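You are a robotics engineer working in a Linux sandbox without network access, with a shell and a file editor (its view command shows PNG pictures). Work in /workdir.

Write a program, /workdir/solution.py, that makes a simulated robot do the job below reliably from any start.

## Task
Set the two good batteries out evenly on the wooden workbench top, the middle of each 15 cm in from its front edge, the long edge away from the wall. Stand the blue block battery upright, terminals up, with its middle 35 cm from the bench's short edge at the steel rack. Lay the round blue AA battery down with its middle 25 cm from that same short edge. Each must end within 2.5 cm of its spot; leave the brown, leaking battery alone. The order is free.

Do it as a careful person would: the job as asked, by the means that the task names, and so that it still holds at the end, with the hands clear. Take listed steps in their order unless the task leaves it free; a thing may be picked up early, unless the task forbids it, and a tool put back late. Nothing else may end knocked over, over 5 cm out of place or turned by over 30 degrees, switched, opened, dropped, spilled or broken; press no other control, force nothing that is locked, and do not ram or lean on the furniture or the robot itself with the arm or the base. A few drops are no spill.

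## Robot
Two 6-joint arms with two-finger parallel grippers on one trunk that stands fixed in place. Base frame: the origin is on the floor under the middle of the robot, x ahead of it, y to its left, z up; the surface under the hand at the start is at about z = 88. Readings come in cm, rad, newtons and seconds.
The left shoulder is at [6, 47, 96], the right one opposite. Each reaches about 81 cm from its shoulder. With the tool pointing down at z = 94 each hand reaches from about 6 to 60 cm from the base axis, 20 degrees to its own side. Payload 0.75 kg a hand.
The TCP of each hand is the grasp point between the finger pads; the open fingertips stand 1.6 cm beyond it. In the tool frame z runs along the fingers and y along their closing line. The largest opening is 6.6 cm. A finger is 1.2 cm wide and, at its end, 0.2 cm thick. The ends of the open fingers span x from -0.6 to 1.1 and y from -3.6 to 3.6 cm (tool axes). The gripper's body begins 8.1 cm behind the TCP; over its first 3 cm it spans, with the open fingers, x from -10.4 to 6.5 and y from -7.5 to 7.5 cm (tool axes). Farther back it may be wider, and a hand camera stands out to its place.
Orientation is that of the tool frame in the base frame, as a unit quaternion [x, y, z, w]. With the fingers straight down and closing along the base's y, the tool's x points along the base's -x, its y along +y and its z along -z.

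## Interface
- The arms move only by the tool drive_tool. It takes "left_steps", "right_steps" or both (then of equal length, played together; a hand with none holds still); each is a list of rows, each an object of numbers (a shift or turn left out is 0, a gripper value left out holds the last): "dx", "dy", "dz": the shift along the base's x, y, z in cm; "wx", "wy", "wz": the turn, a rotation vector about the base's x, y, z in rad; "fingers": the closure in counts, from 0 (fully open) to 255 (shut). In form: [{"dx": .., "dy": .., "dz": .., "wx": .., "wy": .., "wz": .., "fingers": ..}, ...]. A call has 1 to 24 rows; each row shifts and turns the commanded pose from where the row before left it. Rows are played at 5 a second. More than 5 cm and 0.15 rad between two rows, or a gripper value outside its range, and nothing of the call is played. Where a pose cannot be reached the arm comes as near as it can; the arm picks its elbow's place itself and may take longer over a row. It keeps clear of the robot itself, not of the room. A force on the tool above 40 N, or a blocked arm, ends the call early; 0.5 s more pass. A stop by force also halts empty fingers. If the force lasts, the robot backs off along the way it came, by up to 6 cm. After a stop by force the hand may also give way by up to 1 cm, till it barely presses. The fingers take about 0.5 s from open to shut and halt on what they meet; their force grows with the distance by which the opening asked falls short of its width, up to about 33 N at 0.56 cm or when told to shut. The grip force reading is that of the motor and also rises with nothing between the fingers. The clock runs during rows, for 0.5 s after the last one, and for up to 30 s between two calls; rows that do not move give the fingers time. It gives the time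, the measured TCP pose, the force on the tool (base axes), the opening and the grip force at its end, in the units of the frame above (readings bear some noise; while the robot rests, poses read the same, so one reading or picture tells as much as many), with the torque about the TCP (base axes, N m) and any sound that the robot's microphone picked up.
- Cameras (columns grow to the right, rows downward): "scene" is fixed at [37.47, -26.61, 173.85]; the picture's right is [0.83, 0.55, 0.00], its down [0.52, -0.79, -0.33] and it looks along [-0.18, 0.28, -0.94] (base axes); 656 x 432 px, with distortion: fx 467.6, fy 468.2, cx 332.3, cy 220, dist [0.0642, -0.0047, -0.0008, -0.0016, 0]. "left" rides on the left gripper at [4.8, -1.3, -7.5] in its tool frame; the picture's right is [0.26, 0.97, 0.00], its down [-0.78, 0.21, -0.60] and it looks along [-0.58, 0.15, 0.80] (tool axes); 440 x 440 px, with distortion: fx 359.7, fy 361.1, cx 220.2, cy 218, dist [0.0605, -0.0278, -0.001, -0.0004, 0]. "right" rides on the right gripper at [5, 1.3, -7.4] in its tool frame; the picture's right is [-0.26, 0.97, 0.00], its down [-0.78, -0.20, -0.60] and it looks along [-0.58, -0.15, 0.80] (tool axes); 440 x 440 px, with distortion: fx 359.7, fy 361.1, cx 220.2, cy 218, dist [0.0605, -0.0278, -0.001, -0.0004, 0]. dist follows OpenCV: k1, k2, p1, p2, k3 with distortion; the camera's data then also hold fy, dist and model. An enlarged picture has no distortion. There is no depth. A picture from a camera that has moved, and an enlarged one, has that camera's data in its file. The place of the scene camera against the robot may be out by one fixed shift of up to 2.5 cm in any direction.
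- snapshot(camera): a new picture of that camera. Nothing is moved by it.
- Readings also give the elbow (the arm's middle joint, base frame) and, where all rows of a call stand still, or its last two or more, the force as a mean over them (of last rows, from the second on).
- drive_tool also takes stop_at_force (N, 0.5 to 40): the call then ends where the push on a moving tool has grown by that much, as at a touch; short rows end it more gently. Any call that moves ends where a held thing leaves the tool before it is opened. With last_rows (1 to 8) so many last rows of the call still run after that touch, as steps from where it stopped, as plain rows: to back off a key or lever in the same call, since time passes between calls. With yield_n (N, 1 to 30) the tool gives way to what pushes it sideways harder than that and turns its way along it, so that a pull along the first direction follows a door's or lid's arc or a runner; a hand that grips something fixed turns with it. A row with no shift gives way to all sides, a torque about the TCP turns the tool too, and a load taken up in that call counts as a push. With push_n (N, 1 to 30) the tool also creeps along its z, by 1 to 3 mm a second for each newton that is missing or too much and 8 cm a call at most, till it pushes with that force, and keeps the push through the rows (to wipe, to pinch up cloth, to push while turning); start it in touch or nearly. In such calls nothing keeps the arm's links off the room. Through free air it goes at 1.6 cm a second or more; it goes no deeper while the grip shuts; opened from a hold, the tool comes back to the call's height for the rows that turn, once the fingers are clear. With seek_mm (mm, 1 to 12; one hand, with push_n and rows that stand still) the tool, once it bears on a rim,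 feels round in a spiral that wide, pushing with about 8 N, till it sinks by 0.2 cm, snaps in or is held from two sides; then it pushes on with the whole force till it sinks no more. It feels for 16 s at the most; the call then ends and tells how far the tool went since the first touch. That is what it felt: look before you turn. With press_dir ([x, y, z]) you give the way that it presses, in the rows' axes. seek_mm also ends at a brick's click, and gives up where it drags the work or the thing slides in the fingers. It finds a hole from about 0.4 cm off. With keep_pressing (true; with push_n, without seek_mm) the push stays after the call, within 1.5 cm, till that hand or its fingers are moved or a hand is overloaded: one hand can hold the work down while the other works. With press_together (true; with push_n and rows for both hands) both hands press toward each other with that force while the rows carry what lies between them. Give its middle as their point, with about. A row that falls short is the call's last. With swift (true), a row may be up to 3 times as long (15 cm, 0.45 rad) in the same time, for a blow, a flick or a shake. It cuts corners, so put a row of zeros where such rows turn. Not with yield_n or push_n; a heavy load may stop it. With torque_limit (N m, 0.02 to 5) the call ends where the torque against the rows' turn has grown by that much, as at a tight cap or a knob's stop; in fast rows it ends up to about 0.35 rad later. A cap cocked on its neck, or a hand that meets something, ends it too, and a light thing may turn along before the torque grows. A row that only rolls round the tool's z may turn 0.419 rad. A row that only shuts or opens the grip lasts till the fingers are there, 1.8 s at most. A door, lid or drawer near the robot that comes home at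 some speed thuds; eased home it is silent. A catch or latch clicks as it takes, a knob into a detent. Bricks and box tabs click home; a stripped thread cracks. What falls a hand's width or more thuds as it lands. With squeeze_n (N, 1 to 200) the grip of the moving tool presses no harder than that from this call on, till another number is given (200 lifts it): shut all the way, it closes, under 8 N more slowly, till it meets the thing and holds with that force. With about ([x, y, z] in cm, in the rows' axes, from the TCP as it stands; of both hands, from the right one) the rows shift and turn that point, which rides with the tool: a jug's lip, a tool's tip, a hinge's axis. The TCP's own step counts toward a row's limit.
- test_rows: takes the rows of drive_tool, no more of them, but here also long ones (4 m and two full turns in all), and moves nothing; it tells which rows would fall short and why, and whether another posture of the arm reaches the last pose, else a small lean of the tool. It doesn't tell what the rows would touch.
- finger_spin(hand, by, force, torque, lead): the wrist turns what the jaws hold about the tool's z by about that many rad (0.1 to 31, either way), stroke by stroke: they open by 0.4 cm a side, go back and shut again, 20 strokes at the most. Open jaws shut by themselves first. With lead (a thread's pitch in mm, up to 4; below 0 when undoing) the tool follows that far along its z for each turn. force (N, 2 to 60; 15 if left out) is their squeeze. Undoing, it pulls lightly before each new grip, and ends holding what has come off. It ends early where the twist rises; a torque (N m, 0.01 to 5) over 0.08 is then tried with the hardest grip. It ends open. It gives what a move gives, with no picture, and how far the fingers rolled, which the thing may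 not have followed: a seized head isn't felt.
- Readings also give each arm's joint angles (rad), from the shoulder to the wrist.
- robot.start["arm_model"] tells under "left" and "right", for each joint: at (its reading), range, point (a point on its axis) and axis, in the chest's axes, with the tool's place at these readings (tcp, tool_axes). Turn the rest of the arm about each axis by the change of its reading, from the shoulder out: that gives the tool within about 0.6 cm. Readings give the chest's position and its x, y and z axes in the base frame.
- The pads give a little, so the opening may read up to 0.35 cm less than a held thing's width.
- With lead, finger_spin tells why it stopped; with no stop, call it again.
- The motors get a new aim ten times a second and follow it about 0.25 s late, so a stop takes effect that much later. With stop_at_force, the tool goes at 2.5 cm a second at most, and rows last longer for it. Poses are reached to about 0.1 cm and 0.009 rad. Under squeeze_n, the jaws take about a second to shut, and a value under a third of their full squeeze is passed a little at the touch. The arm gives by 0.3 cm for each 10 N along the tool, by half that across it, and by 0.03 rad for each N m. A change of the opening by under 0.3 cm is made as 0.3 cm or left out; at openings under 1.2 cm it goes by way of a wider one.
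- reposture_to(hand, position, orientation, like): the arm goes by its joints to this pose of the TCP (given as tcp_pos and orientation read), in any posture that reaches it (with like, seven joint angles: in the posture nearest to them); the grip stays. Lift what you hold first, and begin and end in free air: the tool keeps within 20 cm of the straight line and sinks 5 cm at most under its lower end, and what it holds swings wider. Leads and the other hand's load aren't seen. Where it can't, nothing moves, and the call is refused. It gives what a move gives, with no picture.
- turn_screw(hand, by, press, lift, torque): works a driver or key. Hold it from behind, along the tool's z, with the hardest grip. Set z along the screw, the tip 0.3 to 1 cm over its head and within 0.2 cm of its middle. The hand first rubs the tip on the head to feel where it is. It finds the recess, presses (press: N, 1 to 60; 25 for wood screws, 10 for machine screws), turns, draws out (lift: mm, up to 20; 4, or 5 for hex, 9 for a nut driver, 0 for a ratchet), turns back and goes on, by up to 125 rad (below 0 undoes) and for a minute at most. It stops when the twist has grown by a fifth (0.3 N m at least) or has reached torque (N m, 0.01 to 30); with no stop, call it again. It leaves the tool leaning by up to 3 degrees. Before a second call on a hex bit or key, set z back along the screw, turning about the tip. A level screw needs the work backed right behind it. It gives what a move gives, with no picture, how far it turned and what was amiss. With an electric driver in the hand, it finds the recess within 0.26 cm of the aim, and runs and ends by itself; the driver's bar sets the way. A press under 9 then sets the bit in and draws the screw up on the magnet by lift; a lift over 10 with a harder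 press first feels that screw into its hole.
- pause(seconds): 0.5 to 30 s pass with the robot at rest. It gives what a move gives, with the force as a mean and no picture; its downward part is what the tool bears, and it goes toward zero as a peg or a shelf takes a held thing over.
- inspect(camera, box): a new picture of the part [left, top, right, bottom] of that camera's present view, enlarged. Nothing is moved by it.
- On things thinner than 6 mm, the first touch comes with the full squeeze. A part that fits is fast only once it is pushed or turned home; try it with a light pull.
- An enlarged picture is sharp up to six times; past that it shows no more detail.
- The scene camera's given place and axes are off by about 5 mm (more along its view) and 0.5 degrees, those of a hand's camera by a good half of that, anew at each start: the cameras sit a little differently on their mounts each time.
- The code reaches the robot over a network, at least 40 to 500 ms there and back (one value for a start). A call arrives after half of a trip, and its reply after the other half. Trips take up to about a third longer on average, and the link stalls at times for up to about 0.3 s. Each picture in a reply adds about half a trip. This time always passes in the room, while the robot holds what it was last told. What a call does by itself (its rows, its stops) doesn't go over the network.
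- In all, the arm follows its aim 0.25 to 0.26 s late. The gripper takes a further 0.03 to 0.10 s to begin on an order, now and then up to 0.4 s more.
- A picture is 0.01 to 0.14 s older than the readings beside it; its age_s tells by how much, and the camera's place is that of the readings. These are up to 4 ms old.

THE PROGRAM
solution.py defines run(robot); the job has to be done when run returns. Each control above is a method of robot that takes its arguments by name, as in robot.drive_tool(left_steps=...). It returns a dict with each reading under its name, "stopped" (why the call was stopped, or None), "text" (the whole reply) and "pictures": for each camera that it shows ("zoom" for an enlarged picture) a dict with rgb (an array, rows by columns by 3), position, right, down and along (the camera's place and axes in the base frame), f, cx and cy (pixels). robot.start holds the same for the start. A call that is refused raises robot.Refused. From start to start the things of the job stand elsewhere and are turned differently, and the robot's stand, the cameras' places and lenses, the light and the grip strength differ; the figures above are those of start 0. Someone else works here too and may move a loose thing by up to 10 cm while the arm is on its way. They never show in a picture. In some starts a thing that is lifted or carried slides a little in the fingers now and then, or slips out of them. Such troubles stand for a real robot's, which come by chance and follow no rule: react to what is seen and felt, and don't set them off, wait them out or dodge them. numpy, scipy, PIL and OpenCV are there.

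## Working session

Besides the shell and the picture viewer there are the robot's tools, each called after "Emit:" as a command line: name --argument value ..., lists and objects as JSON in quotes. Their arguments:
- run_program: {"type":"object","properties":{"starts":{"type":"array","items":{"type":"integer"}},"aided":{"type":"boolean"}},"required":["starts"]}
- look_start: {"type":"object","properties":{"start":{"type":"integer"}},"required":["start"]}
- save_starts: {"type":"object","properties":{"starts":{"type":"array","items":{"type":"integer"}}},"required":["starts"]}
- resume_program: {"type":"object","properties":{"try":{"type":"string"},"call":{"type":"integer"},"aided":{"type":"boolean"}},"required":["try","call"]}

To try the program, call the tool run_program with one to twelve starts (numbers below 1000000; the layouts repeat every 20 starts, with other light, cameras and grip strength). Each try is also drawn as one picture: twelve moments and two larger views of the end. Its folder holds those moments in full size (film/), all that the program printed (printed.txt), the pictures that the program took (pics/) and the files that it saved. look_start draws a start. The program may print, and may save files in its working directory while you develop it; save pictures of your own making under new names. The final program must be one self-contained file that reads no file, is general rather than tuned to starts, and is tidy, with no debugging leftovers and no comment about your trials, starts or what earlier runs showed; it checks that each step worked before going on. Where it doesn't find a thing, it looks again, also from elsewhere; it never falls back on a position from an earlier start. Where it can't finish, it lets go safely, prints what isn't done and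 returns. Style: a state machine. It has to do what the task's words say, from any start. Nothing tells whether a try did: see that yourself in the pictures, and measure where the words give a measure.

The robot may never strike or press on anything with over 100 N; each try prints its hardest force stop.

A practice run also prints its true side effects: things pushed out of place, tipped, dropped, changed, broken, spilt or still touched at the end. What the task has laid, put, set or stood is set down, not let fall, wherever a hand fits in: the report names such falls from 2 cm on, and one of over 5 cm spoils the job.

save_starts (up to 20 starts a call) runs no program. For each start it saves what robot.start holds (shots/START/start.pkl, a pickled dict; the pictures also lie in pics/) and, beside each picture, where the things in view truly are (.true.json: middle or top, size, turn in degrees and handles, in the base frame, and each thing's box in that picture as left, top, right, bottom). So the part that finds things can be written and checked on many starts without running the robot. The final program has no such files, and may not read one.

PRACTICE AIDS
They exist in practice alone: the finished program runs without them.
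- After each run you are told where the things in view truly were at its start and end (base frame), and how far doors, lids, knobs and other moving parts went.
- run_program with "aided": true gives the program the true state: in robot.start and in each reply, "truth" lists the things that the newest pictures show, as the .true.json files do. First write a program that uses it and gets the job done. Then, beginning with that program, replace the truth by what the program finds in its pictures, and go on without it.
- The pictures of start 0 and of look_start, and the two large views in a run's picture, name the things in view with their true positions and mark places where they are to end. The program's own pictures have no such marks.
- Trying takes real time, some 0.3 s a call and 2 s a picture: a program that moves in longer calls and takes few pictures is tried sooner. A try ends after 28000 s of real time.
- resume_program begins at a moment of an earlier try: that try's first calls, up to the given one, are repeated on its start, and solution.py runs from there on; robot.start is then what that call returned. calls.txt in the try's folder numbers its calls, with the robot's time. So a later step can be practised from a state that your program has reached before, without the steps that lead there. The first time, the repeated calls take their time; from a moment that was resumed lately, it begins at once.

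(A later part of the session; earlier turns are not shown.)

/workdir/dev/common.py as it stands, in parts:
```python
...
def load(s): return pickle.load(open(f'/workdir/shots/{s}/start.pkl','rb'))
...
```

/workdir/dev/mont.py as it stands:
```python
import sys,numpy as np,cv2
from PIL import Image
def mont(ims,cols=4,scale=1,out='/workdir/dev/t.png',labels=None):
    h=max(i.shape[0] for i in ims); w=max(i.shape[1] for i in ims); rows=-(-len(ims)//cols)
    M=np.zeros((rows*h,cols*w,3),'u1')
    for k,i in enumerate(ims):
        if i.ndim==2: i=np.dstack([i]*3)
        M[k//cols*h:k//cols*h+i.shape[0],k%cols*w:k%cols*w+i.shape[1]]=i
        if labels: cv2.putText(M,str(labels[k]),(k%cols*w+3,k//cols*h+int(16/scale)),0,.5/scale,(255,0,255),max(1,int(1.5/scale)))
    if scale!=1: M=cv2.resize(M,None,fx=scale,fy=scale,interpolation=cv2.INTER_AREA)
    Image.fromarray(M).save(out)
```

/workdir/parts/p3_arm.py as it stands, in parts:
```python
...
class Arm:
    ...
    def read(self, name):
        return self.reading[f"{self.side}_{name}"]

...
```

Emit:
run_program --starts '[1,2,3,4,5,6,7,8,9,10,11,12]'

```text
start 1: the program ran to its end; ended at 184 s after 113 calls; force stops 0; side effects: none; picture: runs/008_start1/film.png
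truly, at the start (base frame, cm): block battery middle [44.7, 24.8, 90.4], turned -76.0 degrees; aa battery middle [37.1, -22.8, 88.7], turned -30.0 degrees; sponge middle [37.6, 87.0, 89.6]; kitchen scale middle [44.6, 57.0, 88.9], turned -90.0 degrees; leaking dead battery middle [53.0, 8.0, 88.7], turned -90.0 degrees; desk lamp middle [63.7, -21.0, 110.8], turned -110.0 degrees; desk lamp switch middle [68.8, -27.9, 90.2], slid to -0.0 (shut 0.0, open 0.2); insulating tape middle [40.6, 31.0, 88.9], turned -90.0 degrees
truly, at the end (base frame, cm): block battery middle [42.5, 0.3, 90.4], turned -61.0 degrees; workbench top top [57.6, 45.0, 88.0], turned -90.0 degrees; aa battery middle [42.2, -9.2, 88.7], turned -15.0 degrees; insulating tape middle [40.6, 31.0, 88.9], turned -90.0 degrees; leaking dead battery middle [53.0, 8.0, 88.7], turned -90.0 degrees; right workbench drawer middle [45.3, 9.6, 75.8], slid to 0.0 (shut 0.0, open 38.5)
truly, parts that move: desk lamp switch slides from 0 (shut) to 2 (open) mm: -0 at the start, -0 to -0 on the way, -0 at the end; right workbench drawer slides from 0 (shut) to 385 (open) mm: 0 at the start, 0 to 0 on the way, 0 at the end; kitchen scale tare button slides from 0 (shut) to 2 (open) mm: -0 at the start, -0 to -0 on the way, -0 at the end
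Both batteries are in place.

start 2: the program ran to its end; ended at 192 s after 117 calls; force stops 0; side effects: none; picture: runs/008_start2/film.png
truly, at the start (base frame, cm): block battery middle [29.8, 11.5, 90.4], turned 87.0 degrees; workbench top top [52.6, 40.0, 88.0], turned -90.0 degrees; aa battery middle [29.2, -25.2, 88.7], turned -30.0 degrees; leaking dead battery middle [48.0, 3.0, 88.7], turned -90.0 degrees; insulating tape middle [35.6, 26.0, 88.9], turned -90.0 degrees; right workbench drawer middle [40.3, 4.6, 75.8], slid to 0.0 (shut 0.0, open 38.5); desk lamp middle [58.7, -26.0, 110.8], turned -110.0 degrees; desk lamp switch middle [63.8, -32.9, 90.2], slid to -0.0 (shut 0.0, open 0.2); battery bin middle [67.6, 13.0, 94.2], turned -90.0 degrees
truly, at the end (base frame, cm): block battery middle [37.3, -4.5, 90.4], turned 120.0 degrees; workbench top top [52.6, 40.0, 88.0], turned -90.0 degrees; aa battery middle [37.2, -14.5, 88.7], turned -15.0 degrees; insulating tape middle [35.6, 26.0, 88.9], turned -90.0 degrees; kitchen scale middle [39.6, 52.0, 88.9], turned -90.0 degrees; leaking dead battery middle [48.0, 3.0, 88.7], turned -90.0 degrees; right workbench drawer middle [40.3, 4.6, 75.8], slid to 0.0 (shut 0.0, open 38.5); desk lamp middle [58.7, -26.0, 110.8], turned -110.0 degrees
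truly, parts that move: right workbench drawer slides from 0 (shut) to 385 (open) mm: 0 at the start, 0 to 0 on the way, 0 at the end; desk lamp switch slides from 0 (shut) to 2 (open) mm: -0 at the start, -0 to -0 on the way, -0 at the end; kitchen scale tare button slides from 0 (shut) to 2 (open) mm: -0 at the start, -0 to -0 on the way, -0 at the end
Both batteries are in place.

start 3: the program ran to its end; ended at 193 s after 117 calls; force stops 0; side effects: none; picture: runs/008_start3/film.png
truly, at the start (base frame, cm): block battery middle [36.9, 20.2, 90.4], turned 61.0 degrees; workbench top top [52.6, 45.0, 88.0], turned -90.0 degrees; aa battery middle [31.5, -27.1, 88.7], turned -30.0 degrees; leaking dead battery middle [48.0, 8.0, 88.7], turned -90.0 degrees; insulating tape middle [35.6, 31.0, 88.9], turned -90.0 degrees; desk lamp middle [58.7, -21.0, 110.8], turned -110.0 degrees; desk lamp switch middle [63.8, -27.9, 90.2], slid to -0.0 (shut 0.0, open 0.2); battery bin middle [67.6, 18.0, 94.2], turned -90.0 degrees; kitchen scale tare button middle [31.0, 51.5, 89.9], slid to -0.0 (shut 0.0, open 0.2)
truly, at the end (base frame, cm): block battery middle [37.4, 0.6, 90.4], turned 44.0 degrees; workbench top top [52.6, 45.0, 88.0], turned -90.0 degrees; aa battery middle [37.4, -9.6, 88.7], turned -15.0 degrees; insulating tape middle [35.6, 31.0, 88.9], turned -90.0 degrees; kitchen scale tare button middle [31.0, 51.5, 89.9], slid to -0.0 (shut 0.0, open 0.2); leaking dead battery middle [48.0, 8.0, 88.7], turned -90.0 degrees; kitchen scale middle [39.6, 57.0, 88.9], turned -90.0 degrees; desk lamp middle [58.7, -21.0, 110.8], turned -110.0 degrees
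truly, parts that move: desk lamp switch slides from 0 (shut) to 2 (open) mm: -0 at the start, -0 to -0 on the way, -0 at the end; kitchen scale tare button slides from 0 (shut) to 2 (open) mm: -0 at the start, -0 to -0 on the way, -0 at the end; radio tuning knob turns from 0 (shut) to 270 (open) degrees: 0 at the start, 0 to 0 on the way, 0 at the end; radio volume knob turns from 0 (shut) to 270 (open) degrees: 0 at the start, 0 to 0 on the way, 0 at the end
Both batteries are in place.

start 4: the program ran to its end; ended at 228 s after 139 calls; force stops 0; side effects: none; picture: runs/008_start4/film.png
truly, at the start (base frame, cm): block battery middle [30.9, 10.8, 90.4], turned 121.0 degrees; aa battery middle [30.7, -23.1, 88.7], turned -30.0 degrees; leaking dead battery middle [48.0, 8.0, 88.7], turned -90.0 degrees; insulating tape middle [35.6, 31.0, 88.9], turned -90.0 degrees; desk lamp middle [58.7, -21.0, 110.8], turned -110.0 degrees; battery bin middle [67.6, 18.0, 94.2], turned -90.0 degrees
truly, at the end (base frame, cm): block battery middle [37.4, 0.5, 90.4], turned 121.0 degrees; workbench top top [52.6, 45.0, 88.0], turned -90.0 degrees; aa battery middle [37.5, -9.0, 88.7], turned -29.0 degrees; insulating tape middle [35.6, 31.0, 88.9], turned -90.0 degrees; leaking dead battery middle [48.0, 8.0, 88.7], turned -90.0 degrees; right workbench drawer middle [40.3, 9.6, 75.8], slid to 0.0 (shut 0.0, open 38.5); desk lamp middle [58.7, -21.0, 110.8], turned -110.0 degrees
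truly, parts that move: desk lamp switch slides from 0 (shut) to 2 (open) mm: -0 at the start, -0 to -0 on the way, -0 at the end; right workbench drawer slides from 0 (shut) to 385 (open) mm: 0 at the start, 0 to 0 on the way, 0 at the end
grip: the hand does not hold the AA battery
Both batteries are in place.

start 5: the program ran to its end; ended at 205 s after 123 calls; force stops 0; side effects: none; picture: runs/008_start5/film.png
truly, at the start (base frame, cm): block battery middle [40.9, 15.7, 90.4], turned -32.0 degrees; workbench top top [52.6, 45.0, 88.0], turned -90.0 degrees; aa battery middle [34.4, -24.6, 88.7], turned -30.0 degrees; leaking dead battery middle [48.0, 8.0, 88.7], turned -90.0 degrees; insulating tape middle [35.6, 31.0, 88.9], turned -90.0 degrees; desk lamp middle [58.7, -21.0, 110.8], turned -110.0 degrees; battery bin middle [67.6, 18.0, 94.2], turned -90.0 degrees; desk lamp switch middle [63.8, -27.9, 90.2], slid to -0.0 (shut 0.0, open 0.2)
truly, at the end (base frame, cm): block battery middle [37.6, 0.5, 90.4], turned -45.0 degrees; workbench top top [52.6, 45.0, 88.0], turned -90.0 degrees; aa battery middle [37.4, -9.1, 88.7], turned 31.0 degrees; insulating tape middle [35.6, 31.0, 88.9], turned -90.0 degrees; kitchen scale tare button middle [31.0, 51.5, 89.9], slid to -0.0 (shut 0.0, open 0.2); leaking dead battery middle [48.0, 8.0, 88.7], turned -90.0 degrees; kitchen scale middle [39.6, 57.0, 88.9], turned -90.0 degrees; desk lamp middle [58.7, -21.0, 110.8], turned -110.0 degrees; desk lamp switch middle [63.8, -27.9, 90.2], slid to -0.0 (shut 0.0, open 0.2)
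truly, parts that move: desk lamp switch slides from 0 (shut) to 2 (open) mm: -0 at the start, -0 to -0 on the way, -0 at the end; kitchen scale tare button slides from 0 (shut) to 2 (open) mm: -0 at the start, -0 to -0 on the way, -0 at the end; right workbench drawer slides from 0 (shut) to 385 (open) mm: 0 at the start, 0 to 0 on the way, 0 at the end; radio tuning knob turns from 0 (shut) to 270 (open) degrees: 0 at the start, 0 to 0 on the way, 0 at the end; radio volume knob turns from 0 (shut) to 270 (open) degrees: 0 at the start, 0 to 0 on the way, 0 at the end
approach: the AA battery is not where it was
Both batteries are in place.

start 6: the program ran to its end; ended at 225 s after 139 calls; force stops 0; side effects: none; picture: runs/008_start6/film.png
truly, at the start (base frame, cm): block battery middle [45.8, 20.3, 90.4], turned -47.0 degrees; workbench top top [52.6, 40.0, 88.0], turned -90.0 degrees; aa battery middle [28.1, -19.3, 88.7], turned -30.0 degrees; leaking dead battery middle [48.0, 3.0, 88.7], turned -90.0 degrees; insulating tape middle [35.6, 26.0, 88.9], turned -90.0 degrees; desk lamp middle [58.7, -26.0, 110.8], turned -110.0 degrees; desk lamp switch middle [63.8, -32.9, 90.2], slid to -0.0 (shut 0.0, open 0.2); battery bin middle [67.6, 13.0, 94.2], turned -90.0 degrees; kitchen scale tare button middle [31.0, 46.5, 89.9], slid to -0.0 (shut 0.0, open 0.2)
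truly, at the end (base frame, cm): block battery middle [37.2, -4.0, 90.4], turned -75.0 degrees; workbench top top [52.6, 40.0, 88.0], turned -90.0 degrees; aa battery middle [37.2, -14.2, 88.7], turned 15.0 degrees; insulating tape middle [35.6, 26.0, 88.9], turned -90.0 degrees; kitchen scale tare button middle [31.0, 46.5, 89.9], slid to -0.0 (shut 0.0, open 0.2); kitchen scale middle [39.6, 52.0, 88.9], turned -90.0 degrees; leaking dead battery middle [48.0, 3.0, 88.7], turned -90.0 degrees; right workbench drawer middle [40.3, 4.6, 75.8], slid to 0.0 (shut 0.0, open 38.5); desk lamp middle [58.7, -26.0, 110.8], turned -110.0 degrees
truly, parts that move: desk lamp switch slides from 0 (shut) to 2 (open) mm: -0 at the start, -0 to -0 on the way, -0 at the end; kitchen scale tare button slides from 0 (shut) to 2 (open) mm: -0 at the start, -0 to -0 on the way, -0 at the end; radio tuning knob turns from 0 (shut) to 270 (open) degrees: 0 at the start, 0 to 0 on the way, 0 at the end; right workbench drawer slides from 0 (shut) to 385 (open) mm: 0 at the start, 0 to 0 on the way, 0 at the end
approach: the AA battery is not where it was
Both batteries are in place.

start 7: the program ran to its end; ended at 221 s after 127 calls; force stops 0; side effects: none; picture: runs/008_start7/film.png
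truly, at the start (base frame, cm): block battery middle [50.4, 13.5, 90.4], turned -29.0 degrees; aa battery middle [37.6, -32.5, 88.7], turned -30.0 degrees; kitchen scale middle [44.6, 52.0, 88.9], turned -90.0 degrees; sponge middle [37.6, 82.0, 89.6]; leaking dead battery middle [53.0, 3.0, 88.7], turned -90.0 degrees; desk lamp middle [63.7, -26.0, 110.8], turned -110.0 degrees; insulating tape middle [40.6, 26.0, 88.9], turned -90.0 degrees
truly, at the end (base frame, cm): block battery middle [42.0, -4.2, 90.4], turned -46.0 degrees; workbench top top [57.6, 40.0, 88.0], turned -90.0 degrees; aa battery middle [42.5, -14.6, 88.7], turned 0.0 degrees; insulating tape middle [40.6, 26.0, 88.9], turned -90.0 degrees; kitchen scale middle [44.6, 52.0, 88.9], turned -90.0 degrees; leaking dead battery middle [53.0, 3.0, 88.7], turned -90.0 degrees; right workbench drawer middle [45.3, 4.6, 75.8], slid to 0.0 (shut 0.0, open 38.5)
truly, parts that move: right workbench drawer slides from 0 (shut) to 385 (open) mm: 0 at the start, 0 to 0 on the way, 0 at the end; desk lamp switch slides from 0 (shut) to 2 (open) mm: -0 at the start, -0 to -0 on the way, -0 at the end; kitchen scale tare button slides from 0 (shut) to 2 (open) mm: -0 at the start, -0 to -0 on the way, -0 at the end
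Both batteries are in place.

start 8: the program ran to its end; ended at 225 s after 129 calls; force stops 0; side effects: none; picture: runs/008_start8/film.png
truly, at the start (base frame, cm): block battery middle [34.9, 18.7, 90.4], turned -35.0 degrees; aa battery middle [29.0, -22.5, 88.7], turned -30.0 degrees; leaking dead battery middle [53.0, 13.0, 88.7], turned -90.0 degrees; insulating tape middle [40.6, 36.0, 88.9], turned -90.0 degrees; right workbench drawer middle [45.3, 14.6, 75.8], slid to 0.0 (shut 0.0, open 38.5); desk lamp middle [63.7, -16.0, 110.8], turned -110.0 degrees
truly, at the end (base frame, cm): block battery middle [42.0, 6.0, 90.4], turned -44.0 degrees; workbench top top [57.6, 50.0, 88.0], turned -90.0 degrees; aa battery middle [42.4, -4.4, 88.7], turned -14.0 degrees; insulating tape middle [40.6, 36.0, 88.9], turned -90.0 degrees; leaking dead battery middle [53.0, 13.0, 88.7], turned -90.0 degrees; kitchen scale tare button middle [36.0, 56.5, 89.9], slid to -0.0 (shut 0.0, open 0.2); right workbench drawer middle [45.3, 14.6, 75.8], slid to 0.0 (shut 0.0, open 38.5)
truly, parts that move: right workbench drawer slides from 0 (shut) to 385 (open) mm: 0 at the start, 0 to 0 on the way, 0 at the end; kitchen scale tare button slides from 0 (shut) to 2 (open) mm: -0 at the start, -0 to -0 on the way, -0 at the end; desk lamp switch slides from 0 (shut) to 2 (open) mm: -0 at the start, -0 to -0 on the way, -0 at the end
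Both batteries are in place.

start 9: the program ran to its end; ended at 592 s after 404 calls; force stops 0; side effects: none; picture: runs/008_start9/film.png
truly, at the start (base frame, cm): block battery middle [42.5, 20.1, 90.4], turned 88.0 degrees; aa battery middle [29.3, -19.9, 88.7], turned -30.0 degrees; leaking dead battery middle [48.0, 13.0, 88.7], turned -90.0 degrees; insulating tape middle [35.6, 36.0, 88.9], turned -90.0 degrees; desk lamp middle [58.7, -16.0, 110.8], turned -110.0 degrees; desk lamp switch middle [63.8, -22.9, 90.2], slid to -0.0 (shut 0.0, open 0.2)
truly, at the end (base frame, cm): block battery middle [37.2, 5.3, 90.4], turned 75.0 degrees; aa battery middle [37.5, -4.2, 88.7], turned -15.0 degrees; insulating tape middle [35.6, 36.0, 88.9], turned -90.0 degrees; leaking dead battery middle [48.0, 13.0, 88.7], turned -90.0 degrees; kitchen scale tare button middle [31.0, 56.5, 89.9], slid to -0.0 (shut 0.0, open 0.2); desk lamp middle [58.7, -16.0, 110.8], turned -110.0 degrees
truly, parts that move: desk lamp switch slides from 0 (shut) to 2 (open) mm: -0 at the start, -0 to -0 on the way, -0 at the end; kitchen scale tare button slides from 0 (shut) to 2 (open) mm: -0 at the start, -0 to -0 on the way, -0 at the end; right workbench drawer slides from 0 (shut) to 385 (open) mm: 0 at the start, 0 to 0 on the way, 0 at the end
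Both batteries are in place.

start 10: the program ran to its end; ended at 199 s after 117 calls; force stops 0; side effects: none; picture: runs/008_start10/film.png
truly, at the start (base frame, cm): block battery middle [37.9, 19.3, 90.4], turned -178.0 degrees; aa battery middle [24.8, -9.2, 88.7], turned -30.0 degrees; leaking dead battery middle [48.0, 8.0, 88.7], turned -90.0 degrees; insulating tape middle [35.6, 31.0, 88.9], turned -90.0 degrees; desk lamp middle [58.7, -21.0, 110.8], turned -110.0 degrees
truly, at the end (base frame, cm): block battery middle [37.1, 0.8, 90.4], turned 165.0 degrees; workbench top top [52.6, 45.0, 88.0], turned -90.0 degrees; aa battery middle [37.3, -9.5, 88.7], turned -45.0 degrees; insulating tape middle [35.6, 31.0, 88.9], turned -90.0 degrees; leaking dead battery middle [48.0, 8.0, 88.7], turned -90.0 degrees; desk lamp middle [58.7, -21.0, 110.8], turned -110.0 degrees
truly, parts that move: desk lamp switch slides from 0 (shut) to 2 (open) mm: -0 at the start, -0 to -0 on the way, -0 at the end; kitchen scale tare button slides from 0 (shut) to 2 (open) mm: -0 at the start, -0 to -0 on the way, -0 at the end; right workbench drawer slides from 0 (shut) to 385 (open) mm: 0 at the start, 0 to 0 on the way, 0 at the end; radio tuning knob turns from 0 (shut) to 270 (open) degrees: 0 at the start, 0 to 0 on the way, 0 at the end
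Both batteries are in place.

start 11: the program ran to its end; ended at 201 s after 131 calls; force stops 0; side effects: none; picture: runs/008_start11/film.png
truly, at the start (base frame, cm): block battery middle [41.9, 20.7, 90.4], turned 14.0 degrees; aa battery middle [33.7, -7.8, 88.7], turned -30.0 degrees; insulating tape middle [40.6, 31.0, 88.9], turned -90.0 degrees; leaking dead battery middle [53.0, 8.0, 88.7], turned -90.0 degrees; desk lamp middle [63.7, -21.0, 110.8], turned -110.0 degrees
truly, at the end (base frame, cm): block battery middle [42.2, 0.6, 90.4], turned -45.0 degrees; workbench top top [57.6, 45.0, 88.0], turned -90.0 degrees; aa battery middle [42.3, -9.4, 88.7], turned -30.0 degrees; insulating tape middle [40.6, 31.0, 88.9], turned -90.0 degrees; leaking dead battery middle [53.0, 8.0, 88.7], turned -90.0 degrees; right workbench drawer middle [45.3, 9.6, 75.8], slid to 0.0 (shut 0.0, open 38.5); kitchen scale middle [44.6, 57.0, 88.9], turned -90.0 degrees
truly, parts that move: right workbench drawer slides from 0 (shut) to 385 (open) mm: 0 at the start, 0 to 0 on the way, 0 at the end; desk lamp switch slides from 0 (shut) to 2 (open) mm: -0 at the start, -0 to -0 on the way, -0 at the end; kitchen scale tare button slides from 0 (shut) to 2 (open) mm: -0 at the start, -0 to -0 on the way, -0 at the end; radio tuning knob turns from 0 (shut) to 270 (open) degrees: 0 at the start, 0 to 0 on the way, 0 at the end; radio volume knob turns from 0 (shut) to 270 (open) degrees: 0 at the start, 0 to 0 on the way, 0 at the end
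approach: the AA battery is not where it was
Both batteries are in place.

start 12: the program ran to its end; ended at 187 s after 127 calls; force stops 0; side effects: none; picture: runs/008_start12/film.png
truly, at the start (base frame, cm): block battery middle [42.6, 25.1, 90.4], turned -159.0 degrees; aa battery middle [26.0, -6.7, 88.7], turned -30.0 degrees; insulating tape middle [35.6, 31.0, 88.9], turned -90.0 degrees; leaking dead battery middle [48.0, 8.0, 88.7], turned -90.0 degrees; desk lamp middle [58.5, -20.7, 110.8], turned -114.0 degrees; battery bin middle [67.6, 18.0, 94.2], turned -90.0 degrees
truly, at the end (base frame, cm): block battery middle [37.2, 0.6, 90.4], turned -180.0 degrees; workbench top top [52.6, 45.0, 88.0], turned -90.0 degrees; aa battery middle [37.4, -9.5, 88.7], turned -45.0 degrees; insulating tape middle [35.6, 31.0, 88.9], turned -90.0 degrees; leaking dead battery middle [48.0, 8.0, 88.7], turned -90.0 degrees; right workbench drawer middle [40.3, 9.6, 75.8], slid to 0.0 (shut 0.0, open 38.5); desk lamp middle [58.5, -20.7, 110.8], turned -114.0 degrees; desk lamp switch middle [63.2, -27.9, 90.2], slid to -0.0 (shut 0.0, open 0.2)
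truly, parts that move: desk lamp switch slides from 0 (shut) to 2 (open) mm: -0 at the start, -0 to -0 on the way, -0 at the end; kitchen scale tare button slides from 0 (shut) to 2 (open) mm: -0 at the start, -0 to -0 on the way, -0 at the end; right workbench drawer slides from 0 (shut) to 385 (open) mm: 0 at the start, 0 to 0 on the way, 0 at the end; radio tuning knob turns from 0 (shut) to 270 (open) degrees: 0 at the start, 0 to 0 on the way, 0 at the end; radio volume knob turns from 0 (shut) to 270 (open) degrees: 0 at the start, 0 to 0 on the way, 0 at the end
Both batteries are in place.
```

```bash
cd /workdir/runs; f(){ grep -v '^  pic' 008_start$1/dbg.txt | grep -v '   low'| sed 's/array//g; s/ battery//' | cut -c1-170; }; f 9 | uniq -c | sed -n '10,45p' ; echo ...; f 9 | tail -22; echo ====; f 4 | sed -n '8,24p'; for s in 5 6 11 8 7 12; do echo == $s; f $s | grep -E 'seen|hover|PRINT|via' | tr '\n' '|' | cut -c1-900; echo; done
```

```text
      1 STATE APPROACH AA
      1 hover 0.01 [-0.01  0.01  0.  ] [ 0.  -0.  -0.1]
      1 STATE GRIP AA
      1 grip err [ 0.16 -0.05  0.05 -0.   -0.   -0.01] 1.31 [2.6, 3.2, 7.3]
      1 STATE CARRY AA
      1 STATE SET_DOWN AA
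      1 set err True [ 0.02 -0.11  0.04  0.    0.   -0.  ]
      1 STATE CHECK AA
      1   seen [('AA', 0, 0.03, ([15.23, 25.32]))]
      1 STATE FIND block
      1   seen [('bl', 2, 0.04, ([20.31, 49.62]))]
      1 STATE PLAN block
      1 plan left 1.76 1.62 [(([42.6, 20.3, 90.6]), -91, 0), (([37.4,  5.6, 90.6]), -105, 0)]
      1 STATE APPROACH block
      1 hover 0.04 [ 0.06 -0.01  0.  ] [ 0.   0.  -2.3]
      1 STATE GRIP block
      1 grip err [ 0.05 -0.11  0.03  0.   -0.   -0.  ] 1.64 [1.6, -0.6, 5.6]
      1 STATE CARRY block
      1 STATE SET_DOWN block
      1 set err True [-0.02  0.1   0.01  0.    0.    0.  ]
      1 STATE CHECK block
      1   seen [('AA', 0, 0.02, ([15.25, 25.3 ])), ('bl', 2, 0.05, ([14.99, 34.76]))]
      1 STATE FIND block
      1   seen [('bl', 2, 0.03, ([14.94, 34.77]))]
      1 STATE CHECK block
      1   seen [('AA', 0, 0.02, ([15.25, 25.3 ])), ('bl', 2, 0.05, ([14.99, 34.73]))]
      1 STATE FIND block
      1   seen [('bl', 2, 0.03, ([14.94, 34.79]))]
      1 STATE CHECK block
      1   seen [('AA', 0, 0.02, ([15.23, 25.29])), ('bl', 2, 0.04, ([14.98, 34.72]))]
      1 STATE FIND block
      1   seen [('bl', 2, 0.03, ([14.94, 34.76]))]
      1 STATE CHECK block
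      1   seen [('AA', 0, 0.02, ([15.26, 25.3 ])), ('bl', 2, 0.05, ([15.  , 34.74]))]
      1 STATE FIND block
      1   seen [('bl', 2, 0.03, ([14.97, 34.78]))]
...
  seen [('AA', 0, 0.02, ([15.24, 25.25])), ('bl', 2, 0.05, ([15.  , 34.72]))]
STATE FIND block
  seen [('bl', 2, 0.03, ([14.94, 34.81]))]
STATE CHECK block
  seen [('AA', 0, 0.02, ([15.24, 25.24])), ('bl', 2, 0.04, ([15.  , 34.71]))]
STATE FIND block
  seen [('bl', 2, 0.03, ([14.96, 34.8 ]))]
STATE CHECK block
  seen [('AA', 0, 0.02, ([15.25, 25.25])), ('bl', 2, 0.04, ([15.01, 34.73]))]
STATE FIND block
  seen [('bl', 2, 0.04, ([14.95, 34.79]))]
STATE CHECK block
  seen [('AA', 0, 0.03, ([15.24, 25.25])), ('bl', 2, 0.05, ([15.  , 34.73]))]
STATE FIND block
  seen [('bl', 2, 0.04, ([14.96, 34.78]))]
STATE CHECK block
  seen [('AA', 0, 0.02, ([15.24, 25.25])), ('bl', 2, 0.04, ([15.01, 34.73]))]
STATE FIND block
  seen [('bl', 2, 0.03, ([14.94, 34.79]))]
STATE CHECK block
  seen [('AA', 0, 0.02, ([15.24, 25.26])), ('bl', 2, 0.05, ([15.01, 34.75]))]
PRINT Both batteries are in place.
====
STATE PLAN AA
plan right 1.44 1.62 [(([ 30.5, -23.3,  90. ]), -29, 0), (([37.4, -9.5, 90. ]), -15, 0)]
STATE APPROACH AA
hover 0.01 [0.04 0.01 0.  ] [ 0.  -0.  -1.5]
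STATE GRIP AA
PRINT grip: the hand does not hold the AA
STATE RECOVER AA
STATE FIND AA
  seen [('AA', 0, 0.03, ([ 6.4 , 16.62]))]
STATE PLAN AA
plan right 1.44 1.71 [(([ 28.6, -17.7,  90. ]), -31, 0), (([37.4, -9.5, 90. ]), -30, 0)]
STATE APPROACH AA
hover 0.01 [ 0.06 -0.03  0.  ] [0.  0.  0.2]
STATE GRIP AA
grip err [-0.15  0.09  0.27  0.   -0.   -0.  ] 1.31 [1.7, 0.1, 4.5]
STATE CARRY AA
STATE SET_DOWN AA
== 5
  seen [('bl', 2, 0.03, ([18.53, 49.91])), ('AA', 0, 0.02, ([12.09,  9.58]))]|  seen [('AA', 0, 0.03, ([12.08,  9.63])), ('bl', 2, 0.03, ([18.42, 49.94]))]|  seen [('AA', 0, 0.09, ([12.18,  9.52]))]|hover None inf inf|PRINT approach: the AA is not where it was|  seen [('AA', 0, 0.02, ([7.6 , 6.55]))]|hover 0.01 [-0.    0.03  0.  ] [ 0.  -0.  -1.1]|  seen [('AA', 0, 0.18, ([15.19, 24.94])), ('bl', 2, 0.08, ([18.52, 49.79]))]|  seen [('bl', 2, 0.04, ([18.49, 49.88]))]|hover 0.03 [0.04 0.05 0.  ] [ 0.   0.  -0.2]|  seen [('AA', 0, 0.18, ([15.18, 24.95])), ('bl', 2, 0.06, ([15.17, 34.57]))]|PRINT Both batteries are in place.|

== 6
  seen [('AA', 0, 0.01, ([ 5.87, 19.9 ])), ('bl', 2, 0.03, ([23.51, 59.61]))]|  seen [('AA', 0, 0.02, ([ 5.89, 19.89]))]|  seen [('AA', 0, 0.02, ([ 5.88, 19.86]))]|hover None inf inf|PRINT approach: the AA is not where it was|  seen [('AA', 0, 0.08, ([11.18, 24.08]))]|hover 0.01 [-0.1 -0.1  0. ] [0.  0.  2.6]|  seen [('AA', 0, 0.07, ([15.05, 24.91]))]|  seen [('bl', 2, 0.03, ([23.51, 59.62]))]|hover 0.03 [-0.02 -0.01  0.  ] [ 0.   0.  -2.5]|  seen []|  seen [('bl', 2, 0.04, ([14.93, 35.16])), ('AA', 0, 0.01, ([15.  , 25.06]))]|  seen []|  seen [('bl', 2, 0.04, ([14.89, 35.22]))]|  seen []|PRINT Both batteries are in place.|

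== 11
  seen [('AA', 0, 0.01, ([ 6.4 , 26.53])), ('bl', 2, 0.06, ([14.56, 55.08]))]|  seen [('AA', 0, 0.03, ([ 6.38, 26.57]))]|  seen [('AA', 0, 0.02, ([ 6.37, 26.57]))]|hover None inf inf|PRINT approach: the AA is not where it was|  seen [('AA', 0, 0.12, ([11.53, 21.18]))]|hover 0.01 [0.07 0.05 0.  ] [ 0. -0. -2.]|  seen [('AA', 0, 0.04, ([15.1, 25. ]))]|  seen [('bl', 2, 0.04, ([14.54, 55.06]))]|hover 0.04 [0.06 0.05 0.  ] [ 0.   0.  -0.6]|  seen [('AA', 0, 0.04, ([15.04, 25.01]))]|  seen [('AA', 0, 0.02, ([15.05, 24.94])), ('bl', 2, 0.03, ([14.92, 34.93]))]|  seen [('AA', 0, 0.04, ([15.06, 25.01]))]|PRINT Both batteries are in place.|

== 8
  seen [('AA', 0, 0.02, ([1.7, 6.8])), ('bl', 2, 0.06, ([ 7.53, 48.01]))]|  seen [('AA', 0, 0.11, ([1.86, 6.91])), ('bl', 2, 0.03, ([ 7.53, 48.04]))]|  seen [('AA', 0, 0.02, ([1.72, 6.79]))]|hover 0.01 [-0.02 -0.    0.  ] [ 0.  -0.  -0.1]|  seen [('bl', 2, 0.04, ([ 7.52, 48.01])), ('AA', 0, 0.09, ([16.46, 24.68]))]|  seen [('AA', 0, 0.07, ([15.04, 24.84]))]|  seen [('bl', 2, 0.04, ([ 7.51, 48.02])), ('AA', 0, 0.09, ([15.19, 25.14]))]|  seen [('bl', 2, 0.05, ([ 7.45, 48.  ]))]|hover 0.03 [0.02 0.09 0.  ] [ 0.   0.  -0.3]|  seen [('AA', 0, 0.06, ([16.4 , 24.67])), ('bl', 2, 0.06, ([14.69, 35.38]))]|  seen [('AA', 0, 0.07, ([15.04, 24.82]))]|  seen [('AA', 0, 0.09, ([15.23, 25.1 ])), ('bl', 2, 0.06, ([14.69, 35.37]))]|PRINT Both batteries are in place.|

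== 7
  seen [('bl', 2, 0.04, ([23.16, 52.7 ])), ('AA', 0, 0.03, ([10.33,  6.67]))]|  seen [('AA', 0, 0.03, ([11.3 ,  6.02])), ('bl', 2, 0.07, ([23.22, 52.79]))]|  seen [('AA', 0, 0.04, ([10.08,  6.68]))]|hover 0.01 [0.06 0.06 0.  ] [-0.   0.  -0.5]|  seen [('AA', 0, 0.04, ([16.47, 24.62])), ('bl', 2, 0.07, ([23.26, 52.77]))]|  seen [('AA', 0, 0.02, ([15.14, 24.62]))]|  seen [('AA', 0, 0.04, ([15.13, 24.64])), ('bl', 2, 0.08, ([23.24, 52.78]))]|  seen [('bl', 2, 0.05, ([23.11, 52.73]))]|hover 0.02 [0.01 0.08 0.  ] [ 0.   0.  -3.6]|  seen [('AA', 0, 0.03, ([15.15, 24.6 ])), ('bl', 2, 0.06, ([14.73, 34.92]))]|PRINT Both batteries are in place.|

== 12
  seen [('AA', 0, 0.04, ([ 3.63, 27.59])), ('bl', 2, 0.03, ([20.12, 59.39]))]|  seen [('AA', 0, 0.03, ([ 3.57, 27.52])), ('bl', 2, 0.04, ([20.13, 59.27]))]|  seen [('AA', 0, 0.06, ([ 3.57, 27.55]))]|hover 0.01 [-0.08  0.06  0.  ] [ 0.   0.  -0.2]|  via [([ 28.9, -16.9, 106. ]), ([ 21., -24., 106.])]|  seen [('bl', 2, 0.04, ([20.26, 59.39])), ('AA', 0, 0.12, ([15.21, 24.73]))]|  seen [('bl', 2, 0.04, ([20.2 , 59.41]))]|hover 0.04 [-0.  0.  0.] [0.  0.  0.5]|  seen [('AA', 0, 0.04, ([15.14, 24.83]))]|  seen [('AA', 0, 0.02, ([15.1 , 24.79])), ('bl', 2, 0.05, ([14.86, 34.88]))]|  seen [('AA', 0, 0.11, ([15.1 , 24.74]))]|PRINT Both batteries are in place.|
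```

```bash
cd /workdir/dev; python - <<'E'
import pickle
from mont import mont
def P(run): 
    L=pickle.load(open(f'/workdir/runs/{run}/log.pkl','rb'))['log']
    return [(i,k['camera'],o['pictures'][k['camera']]['rgb']) for i,(n,k,o) in enumerate(L) if n=='snapshot']
sel=[(9,)+p for p in P('008_start9')[-2:]]+[(6,)+p for p in P('008_start6')[-2:]]+[(8,)+p for p in P('008_start8')[-2:]]+[(4,)+p for p in P('008_start4')[23:26]]
mont([p[3] for p in sel],3,1,labels=[f'{p[0]} {p[1]}{p[2][0]}' for p in sel])
E
grep -h '   low' ../runs/008_start*/dbg.txt | sed 's/[][,]/ /g' | awk '{ if ($2>0.7) print $10 }' | sort -n | awk '{a[NR]=$1} END{print "free Fz",a[1],a[int(NR*.05)],a[int(NR/2)],a[int(NR*.95)],a[NR-1],a[NR],NR}'; grep -h -B1 'set err' ../runs/008_start*/dbg.txt | grep -v '^--' | paste - - | sed 's/err \[[^]]*\]//' | cut -c1-130
```

```text
free Fz -2.7 0.9 6.0 7.6 17.8 19.6 153
   low 0.10 step 0.30 short 0.22 F [4.9, 5.9, 11.4] 	set err True [ 0.03 -0.12 -0.03 -0.01  0.01 -0.  ]
   low 2.10 step 0.20 short 0.16 F [12.4, -15.1, 19.6] 	set err True [-0.25  0.42 -2.06  0.03  0.02 -0.01]
   low -0.14 step 0.30 short 0.29 F [5.6, 6.5, 12.9] 	set err True [-0.15 -0.04  0.15 -0.01  0.    0.  ]
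   low 0.03 step 0.30 short 0.24 F [8.2, -16.0, 13.8] 	set err True [0.03 0.09 0.03 0.   0.   0.  ]
   low -0.04 step 0.30 short 0.28 F [10.5, 8.7, 14.1] 	set err True [-0.03 -0.08  0.06 -0.    0.   -0.  ]
   low -0.15 step 0.30 short 0.33 F [8.8, -12.2, 14.4] 	set err True [-0.05  0.08  0.13  0.01  0.    0.  ]
   low -0.04 step 0.30 short 0.12 F [4.5, 5.0, 10.4] 	set err True [ 0.05 -0.05  0.22  0.    0.    0.  ]
   low -0.16 step 0.30 short 0.32 F [5.8, -9.3, 11.1] 	set err True [-0.    0.12  0.14  0.01  0.   -0.  ]
   low -0.02 step 0.30 short 0.28 F [7.1, 6.9, 16.0] 	set err True [-0.03 -0.15  0.04 -0.01  0.   -0.01]
   low -0.08 step 0.30 short 0.33 F [12.1, -17.6, 12.7] 	set err True [-0.09  0.19  0.05  0.    0.01 -0.  ]
   low 0.01 step 0.30 short 0.20 F [5.9, 5.5, 13.8] 	set err True [ 0.03 -0.1   0.09 -0.01  0.01 -0.  ]
   low 0.29 step 0.30 short 0.15 F [6.5, -10.5, 11.4] 	set err True [-0.06  0.08 -0.15  0.01  0.    0.  ]
   low -0.24 step 0.30 short 0.29 F [4.6, 6.7, 10.7] 	set err True [-0.25 -0.22  0.25 -0.01  0.   -0.  ]
   low -0.00 step 0.30 short 0.25 F [10.9, -12.7, 12.5] 	set err True [0.07 0.12 0.05 0.   0.   0.  ]
   low 0.10 step 0.30 short 0.27 F [8.1, 9.2, 15.4] 	set err True [-0.05 -0.13 -0.07 -0.01  0.   -0.  ]
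   low 0.28 step 0.30 short 0.27 F [7.8, -11.9, 14.0] 	set err True [-0.22  0.29 -0.25  0.01  0.01 -0.  ]
   low 0.00 step 0.30 short 0.32 F [2.8, 3.1, 13.8] 	set err True [-0.05 -0.05 -0.02 -0.01  0.01  0.  ]
   low -0.05 step 0.30 short 0.29 F [7.2, -10.3, 11.7] 	set err True [-0.07  0.16  0.06  0.01  0.01  0.  ]
   low -0.12 step 0.30 short 0.28 F [5.3, 4.3, 12.6] 	set err True [-0.01 -0.1   0.14 -0.01  0.01 -0.  ]
   low -0.06 step 0.30 short 0.30 F [6.7, -9.0, 12.2] 	set err True [0.09 0.16 0.06 0.01 0.01 0.01]
   low -0.05 step 0.30 short 0.24 F [8.2, 13.0, 15.1] 	set err True [-0.1  -0.03  0.11 -0.    0.   -0.01]
   low 2.52 step 0.20 short 0.20 F [4.1, -2.8, 17.8] 	set err True [-0.19  0.14 -2.52  0.02  0.02  0.  ]
   low -0.03 step 0.30 short 0.29 F [9.0, 10.7, 15.7] 	set err True [ 0.02 -0.11  0.04  0.    0.   -0.  ]
   low 0.04 step 0.30 short 0.25 F [9.9, -11.5, 15.0] 	set err True [-0.02  0.1   0.01  0.    0.    0.  ]
```

View /workdir/dev/t.png

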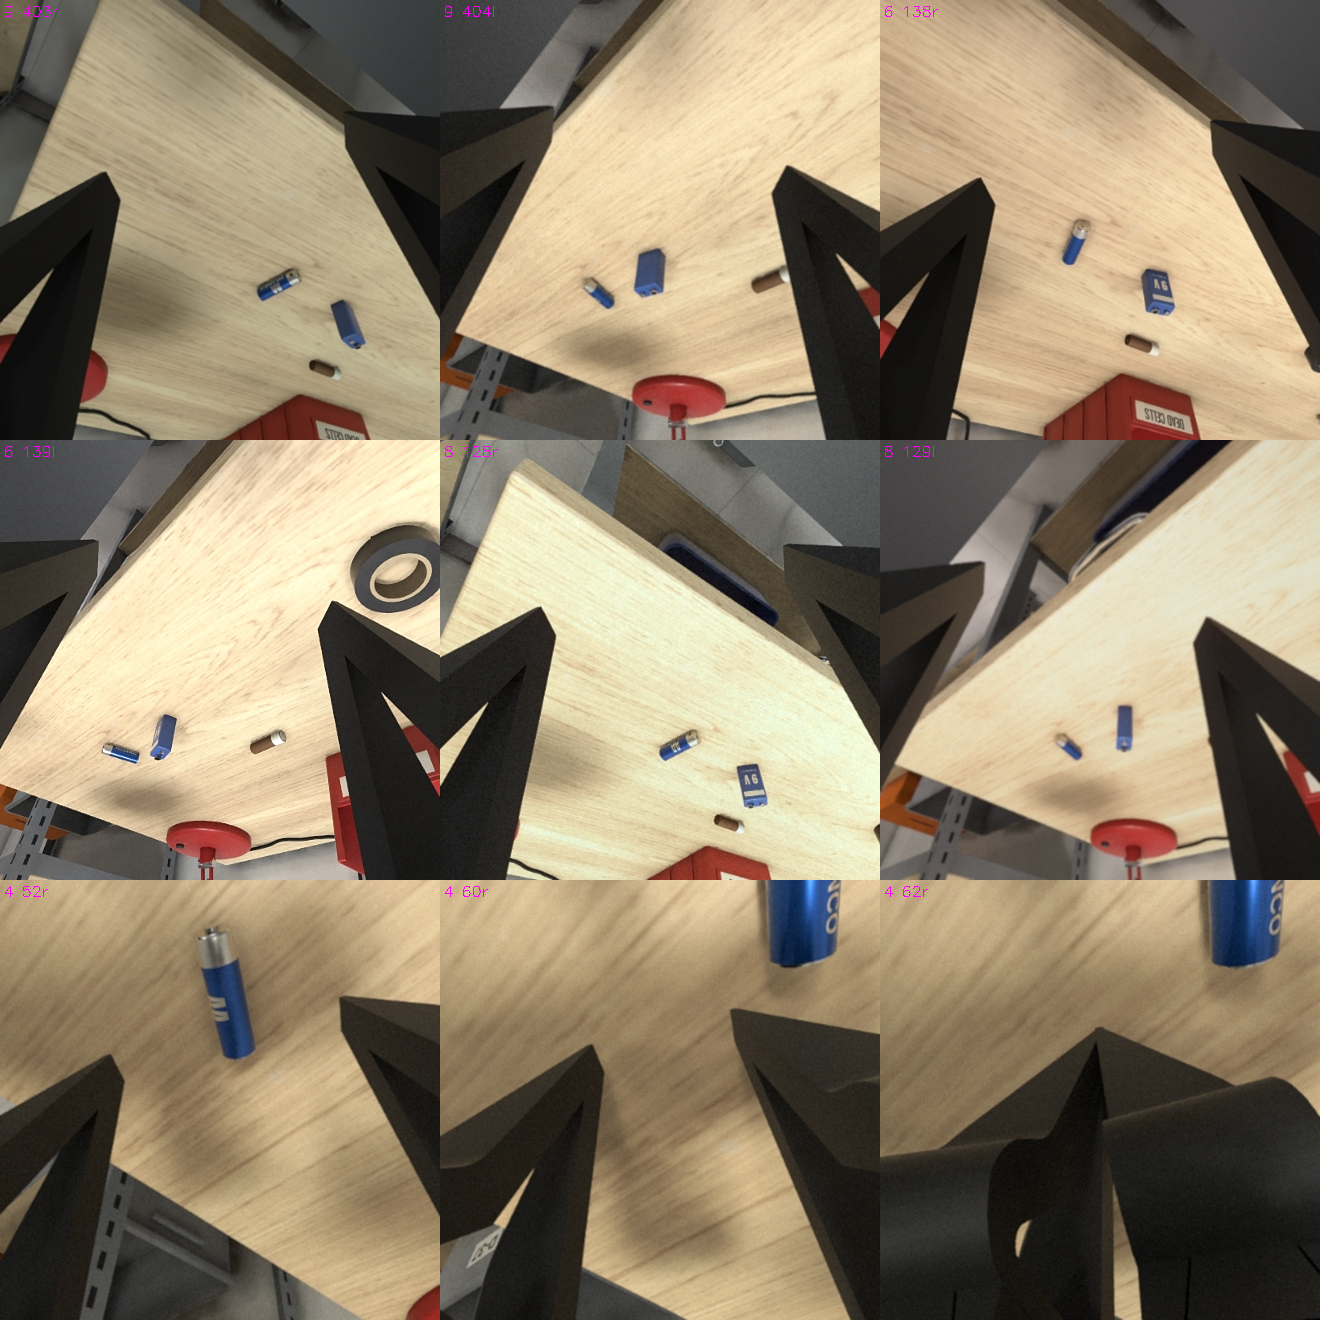

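```bash
cd /workdir/dev; for s in 10 8; do awk '/STATE GRIP block/,/set err/' ../runs/008_start$s/dbg.txt; done; grep -l 'set err True.* -2\.' ../runs/008*/dbg.txt; python - <<'E'
import pickle,re
from mont import mont
ims=[];lab=[]
for s in (1,8,10):
    L=pickle.load(open(f'/workdir/runs/008_start{s}/log.pkl','rb'))['log']
    t=open(f'/workdir/runs/008_start{s}/dbg.txt').read(); t=t[t.index('STATE GRIP block'):]
    for i in map(int,re.findall(r'pic (\d+)',t)[1:5]):
        ims.append(L[i][2]['pictures']['left']['rgb']); lab.append(f'{s} {i}')
mont(ims,4,.75,labels=lab)
E
```

```text
STATE GRIP block battery
   low 2.94 step 1.18 short 0.08 F [2.0, -3.4, 6.4] err [ 0.01 -0.07 -1.84]
   low 1.84 step 0.74 short -0.02 F [2.0, -3.5, 6.9] err [-0.1  -0.05 -1.09]
   low 1.09 step 0.44 short 0.02 F [2.2, -2.9, 6.3] err [-0.12 -0.08 -0.67]
   low 0.67 step 0.30 short -0.00 F [1.8, -4.1, 6.7] err [-0.08 -0.1  -0.37]
   low 0.37 step 0.30 short 0.02 F [1.5, -3.3, 6.4] err [-0.15 -0.11 -0.09]
  pic 96 left
  pic 98 left
grip err [-0.15 -0.18  0.02 -0.    0.   -0.01] 1.63 [-3.8, 4.2, 3.5]
  pic 100 left
STATE CARRY block battery
  pic 102 left
STATE SET_DOWN block battery
   low 2.78 step 1.11 short -0.06 F [2.9, -4.9, 5.7] err [-0.08 -0.06 -1.61]
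   low 1.61 step 0.64 short -0.06 F [3.0, -6.0, 6.1] err [ 0.06  0.04 -0.91]
   low 0.91 step 0.36 short 0.11 F [3.0, -6.2, 5.6] err [ 0.09 -0.04 -0.65]
   low 0.65 step 0.30 short -0.10 F [1.5, -2.8, 5.4] err [ 0.09  0.02 -0.25]
   low 0.25 step 0.30 short 0.07 F [3.4, -4.9, 6.4] err [ 0.06  0.07 -0.03]
   low 0.03 step 0.30 short 0.24 F [8.2, -16.0, 13.8] err [0.03 0.09 0.03]
set err True [0.03 0.09 0.03 0.   0.   0.  ]
STATE GRIP block battery
   low 3.66 step 1.46 short -0.02 F [2.4, -1.4, 6.4] err [-0.16 -0.11 -2.18]
   low 2.18 step 0.87 short -0.06 F [1.9, -1.2, 6.8] err [ 0.01 -0.02 -1.25]
   low 1.25 step 0.50 short -0.03 F [1.6, -2.0, 6.6] err [ 0.01 -0.04 -0.72]
   low 0.72 step 0.30 short -0.00 F [1.1, -2.0, 6.7] err [ 0.04 -0.03 -0.42]
   low 0.42 step 0.30 short 0.07 F [2.5, -1.3, 6.0] err [ 0.02 -0.02 -0.19]
   low 0.19 step 0.19 short 0.05 F [2.1, -0.9, 7.1] err [ 0.   -0.   -0.05]
  pic 104 left
  pic 106 left
grip err [ 0.05 -0.01  0.14 -0.    0.   -0.  ] 1.63 [-4.0, 6.8, 1.6]
  pic 108 left
STATE CARRY block battery
  pic 110 left
STATE SET_DOWN block battery
   low 3.26 step 1.30 short 0.57 F [-2.4, 6.1, 7.0] err [-0.05 -0.05 -2.53]
   low 2.53 step 1.01 short 1.00 F [1.4, -0.3, 16.4] err [-0.17  0.11 -2.52]
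   low 2.52 step 0.20 short 0.20 F [4.1, -2.8, 17.8] err [-0.19  0.14 -2.52]
set err True [-0.19  0.14 -2.52  0.02  0.02  0.  ]
../runs/008_start1/dbg.txt
../runs/008_start8/dbg.txt
```

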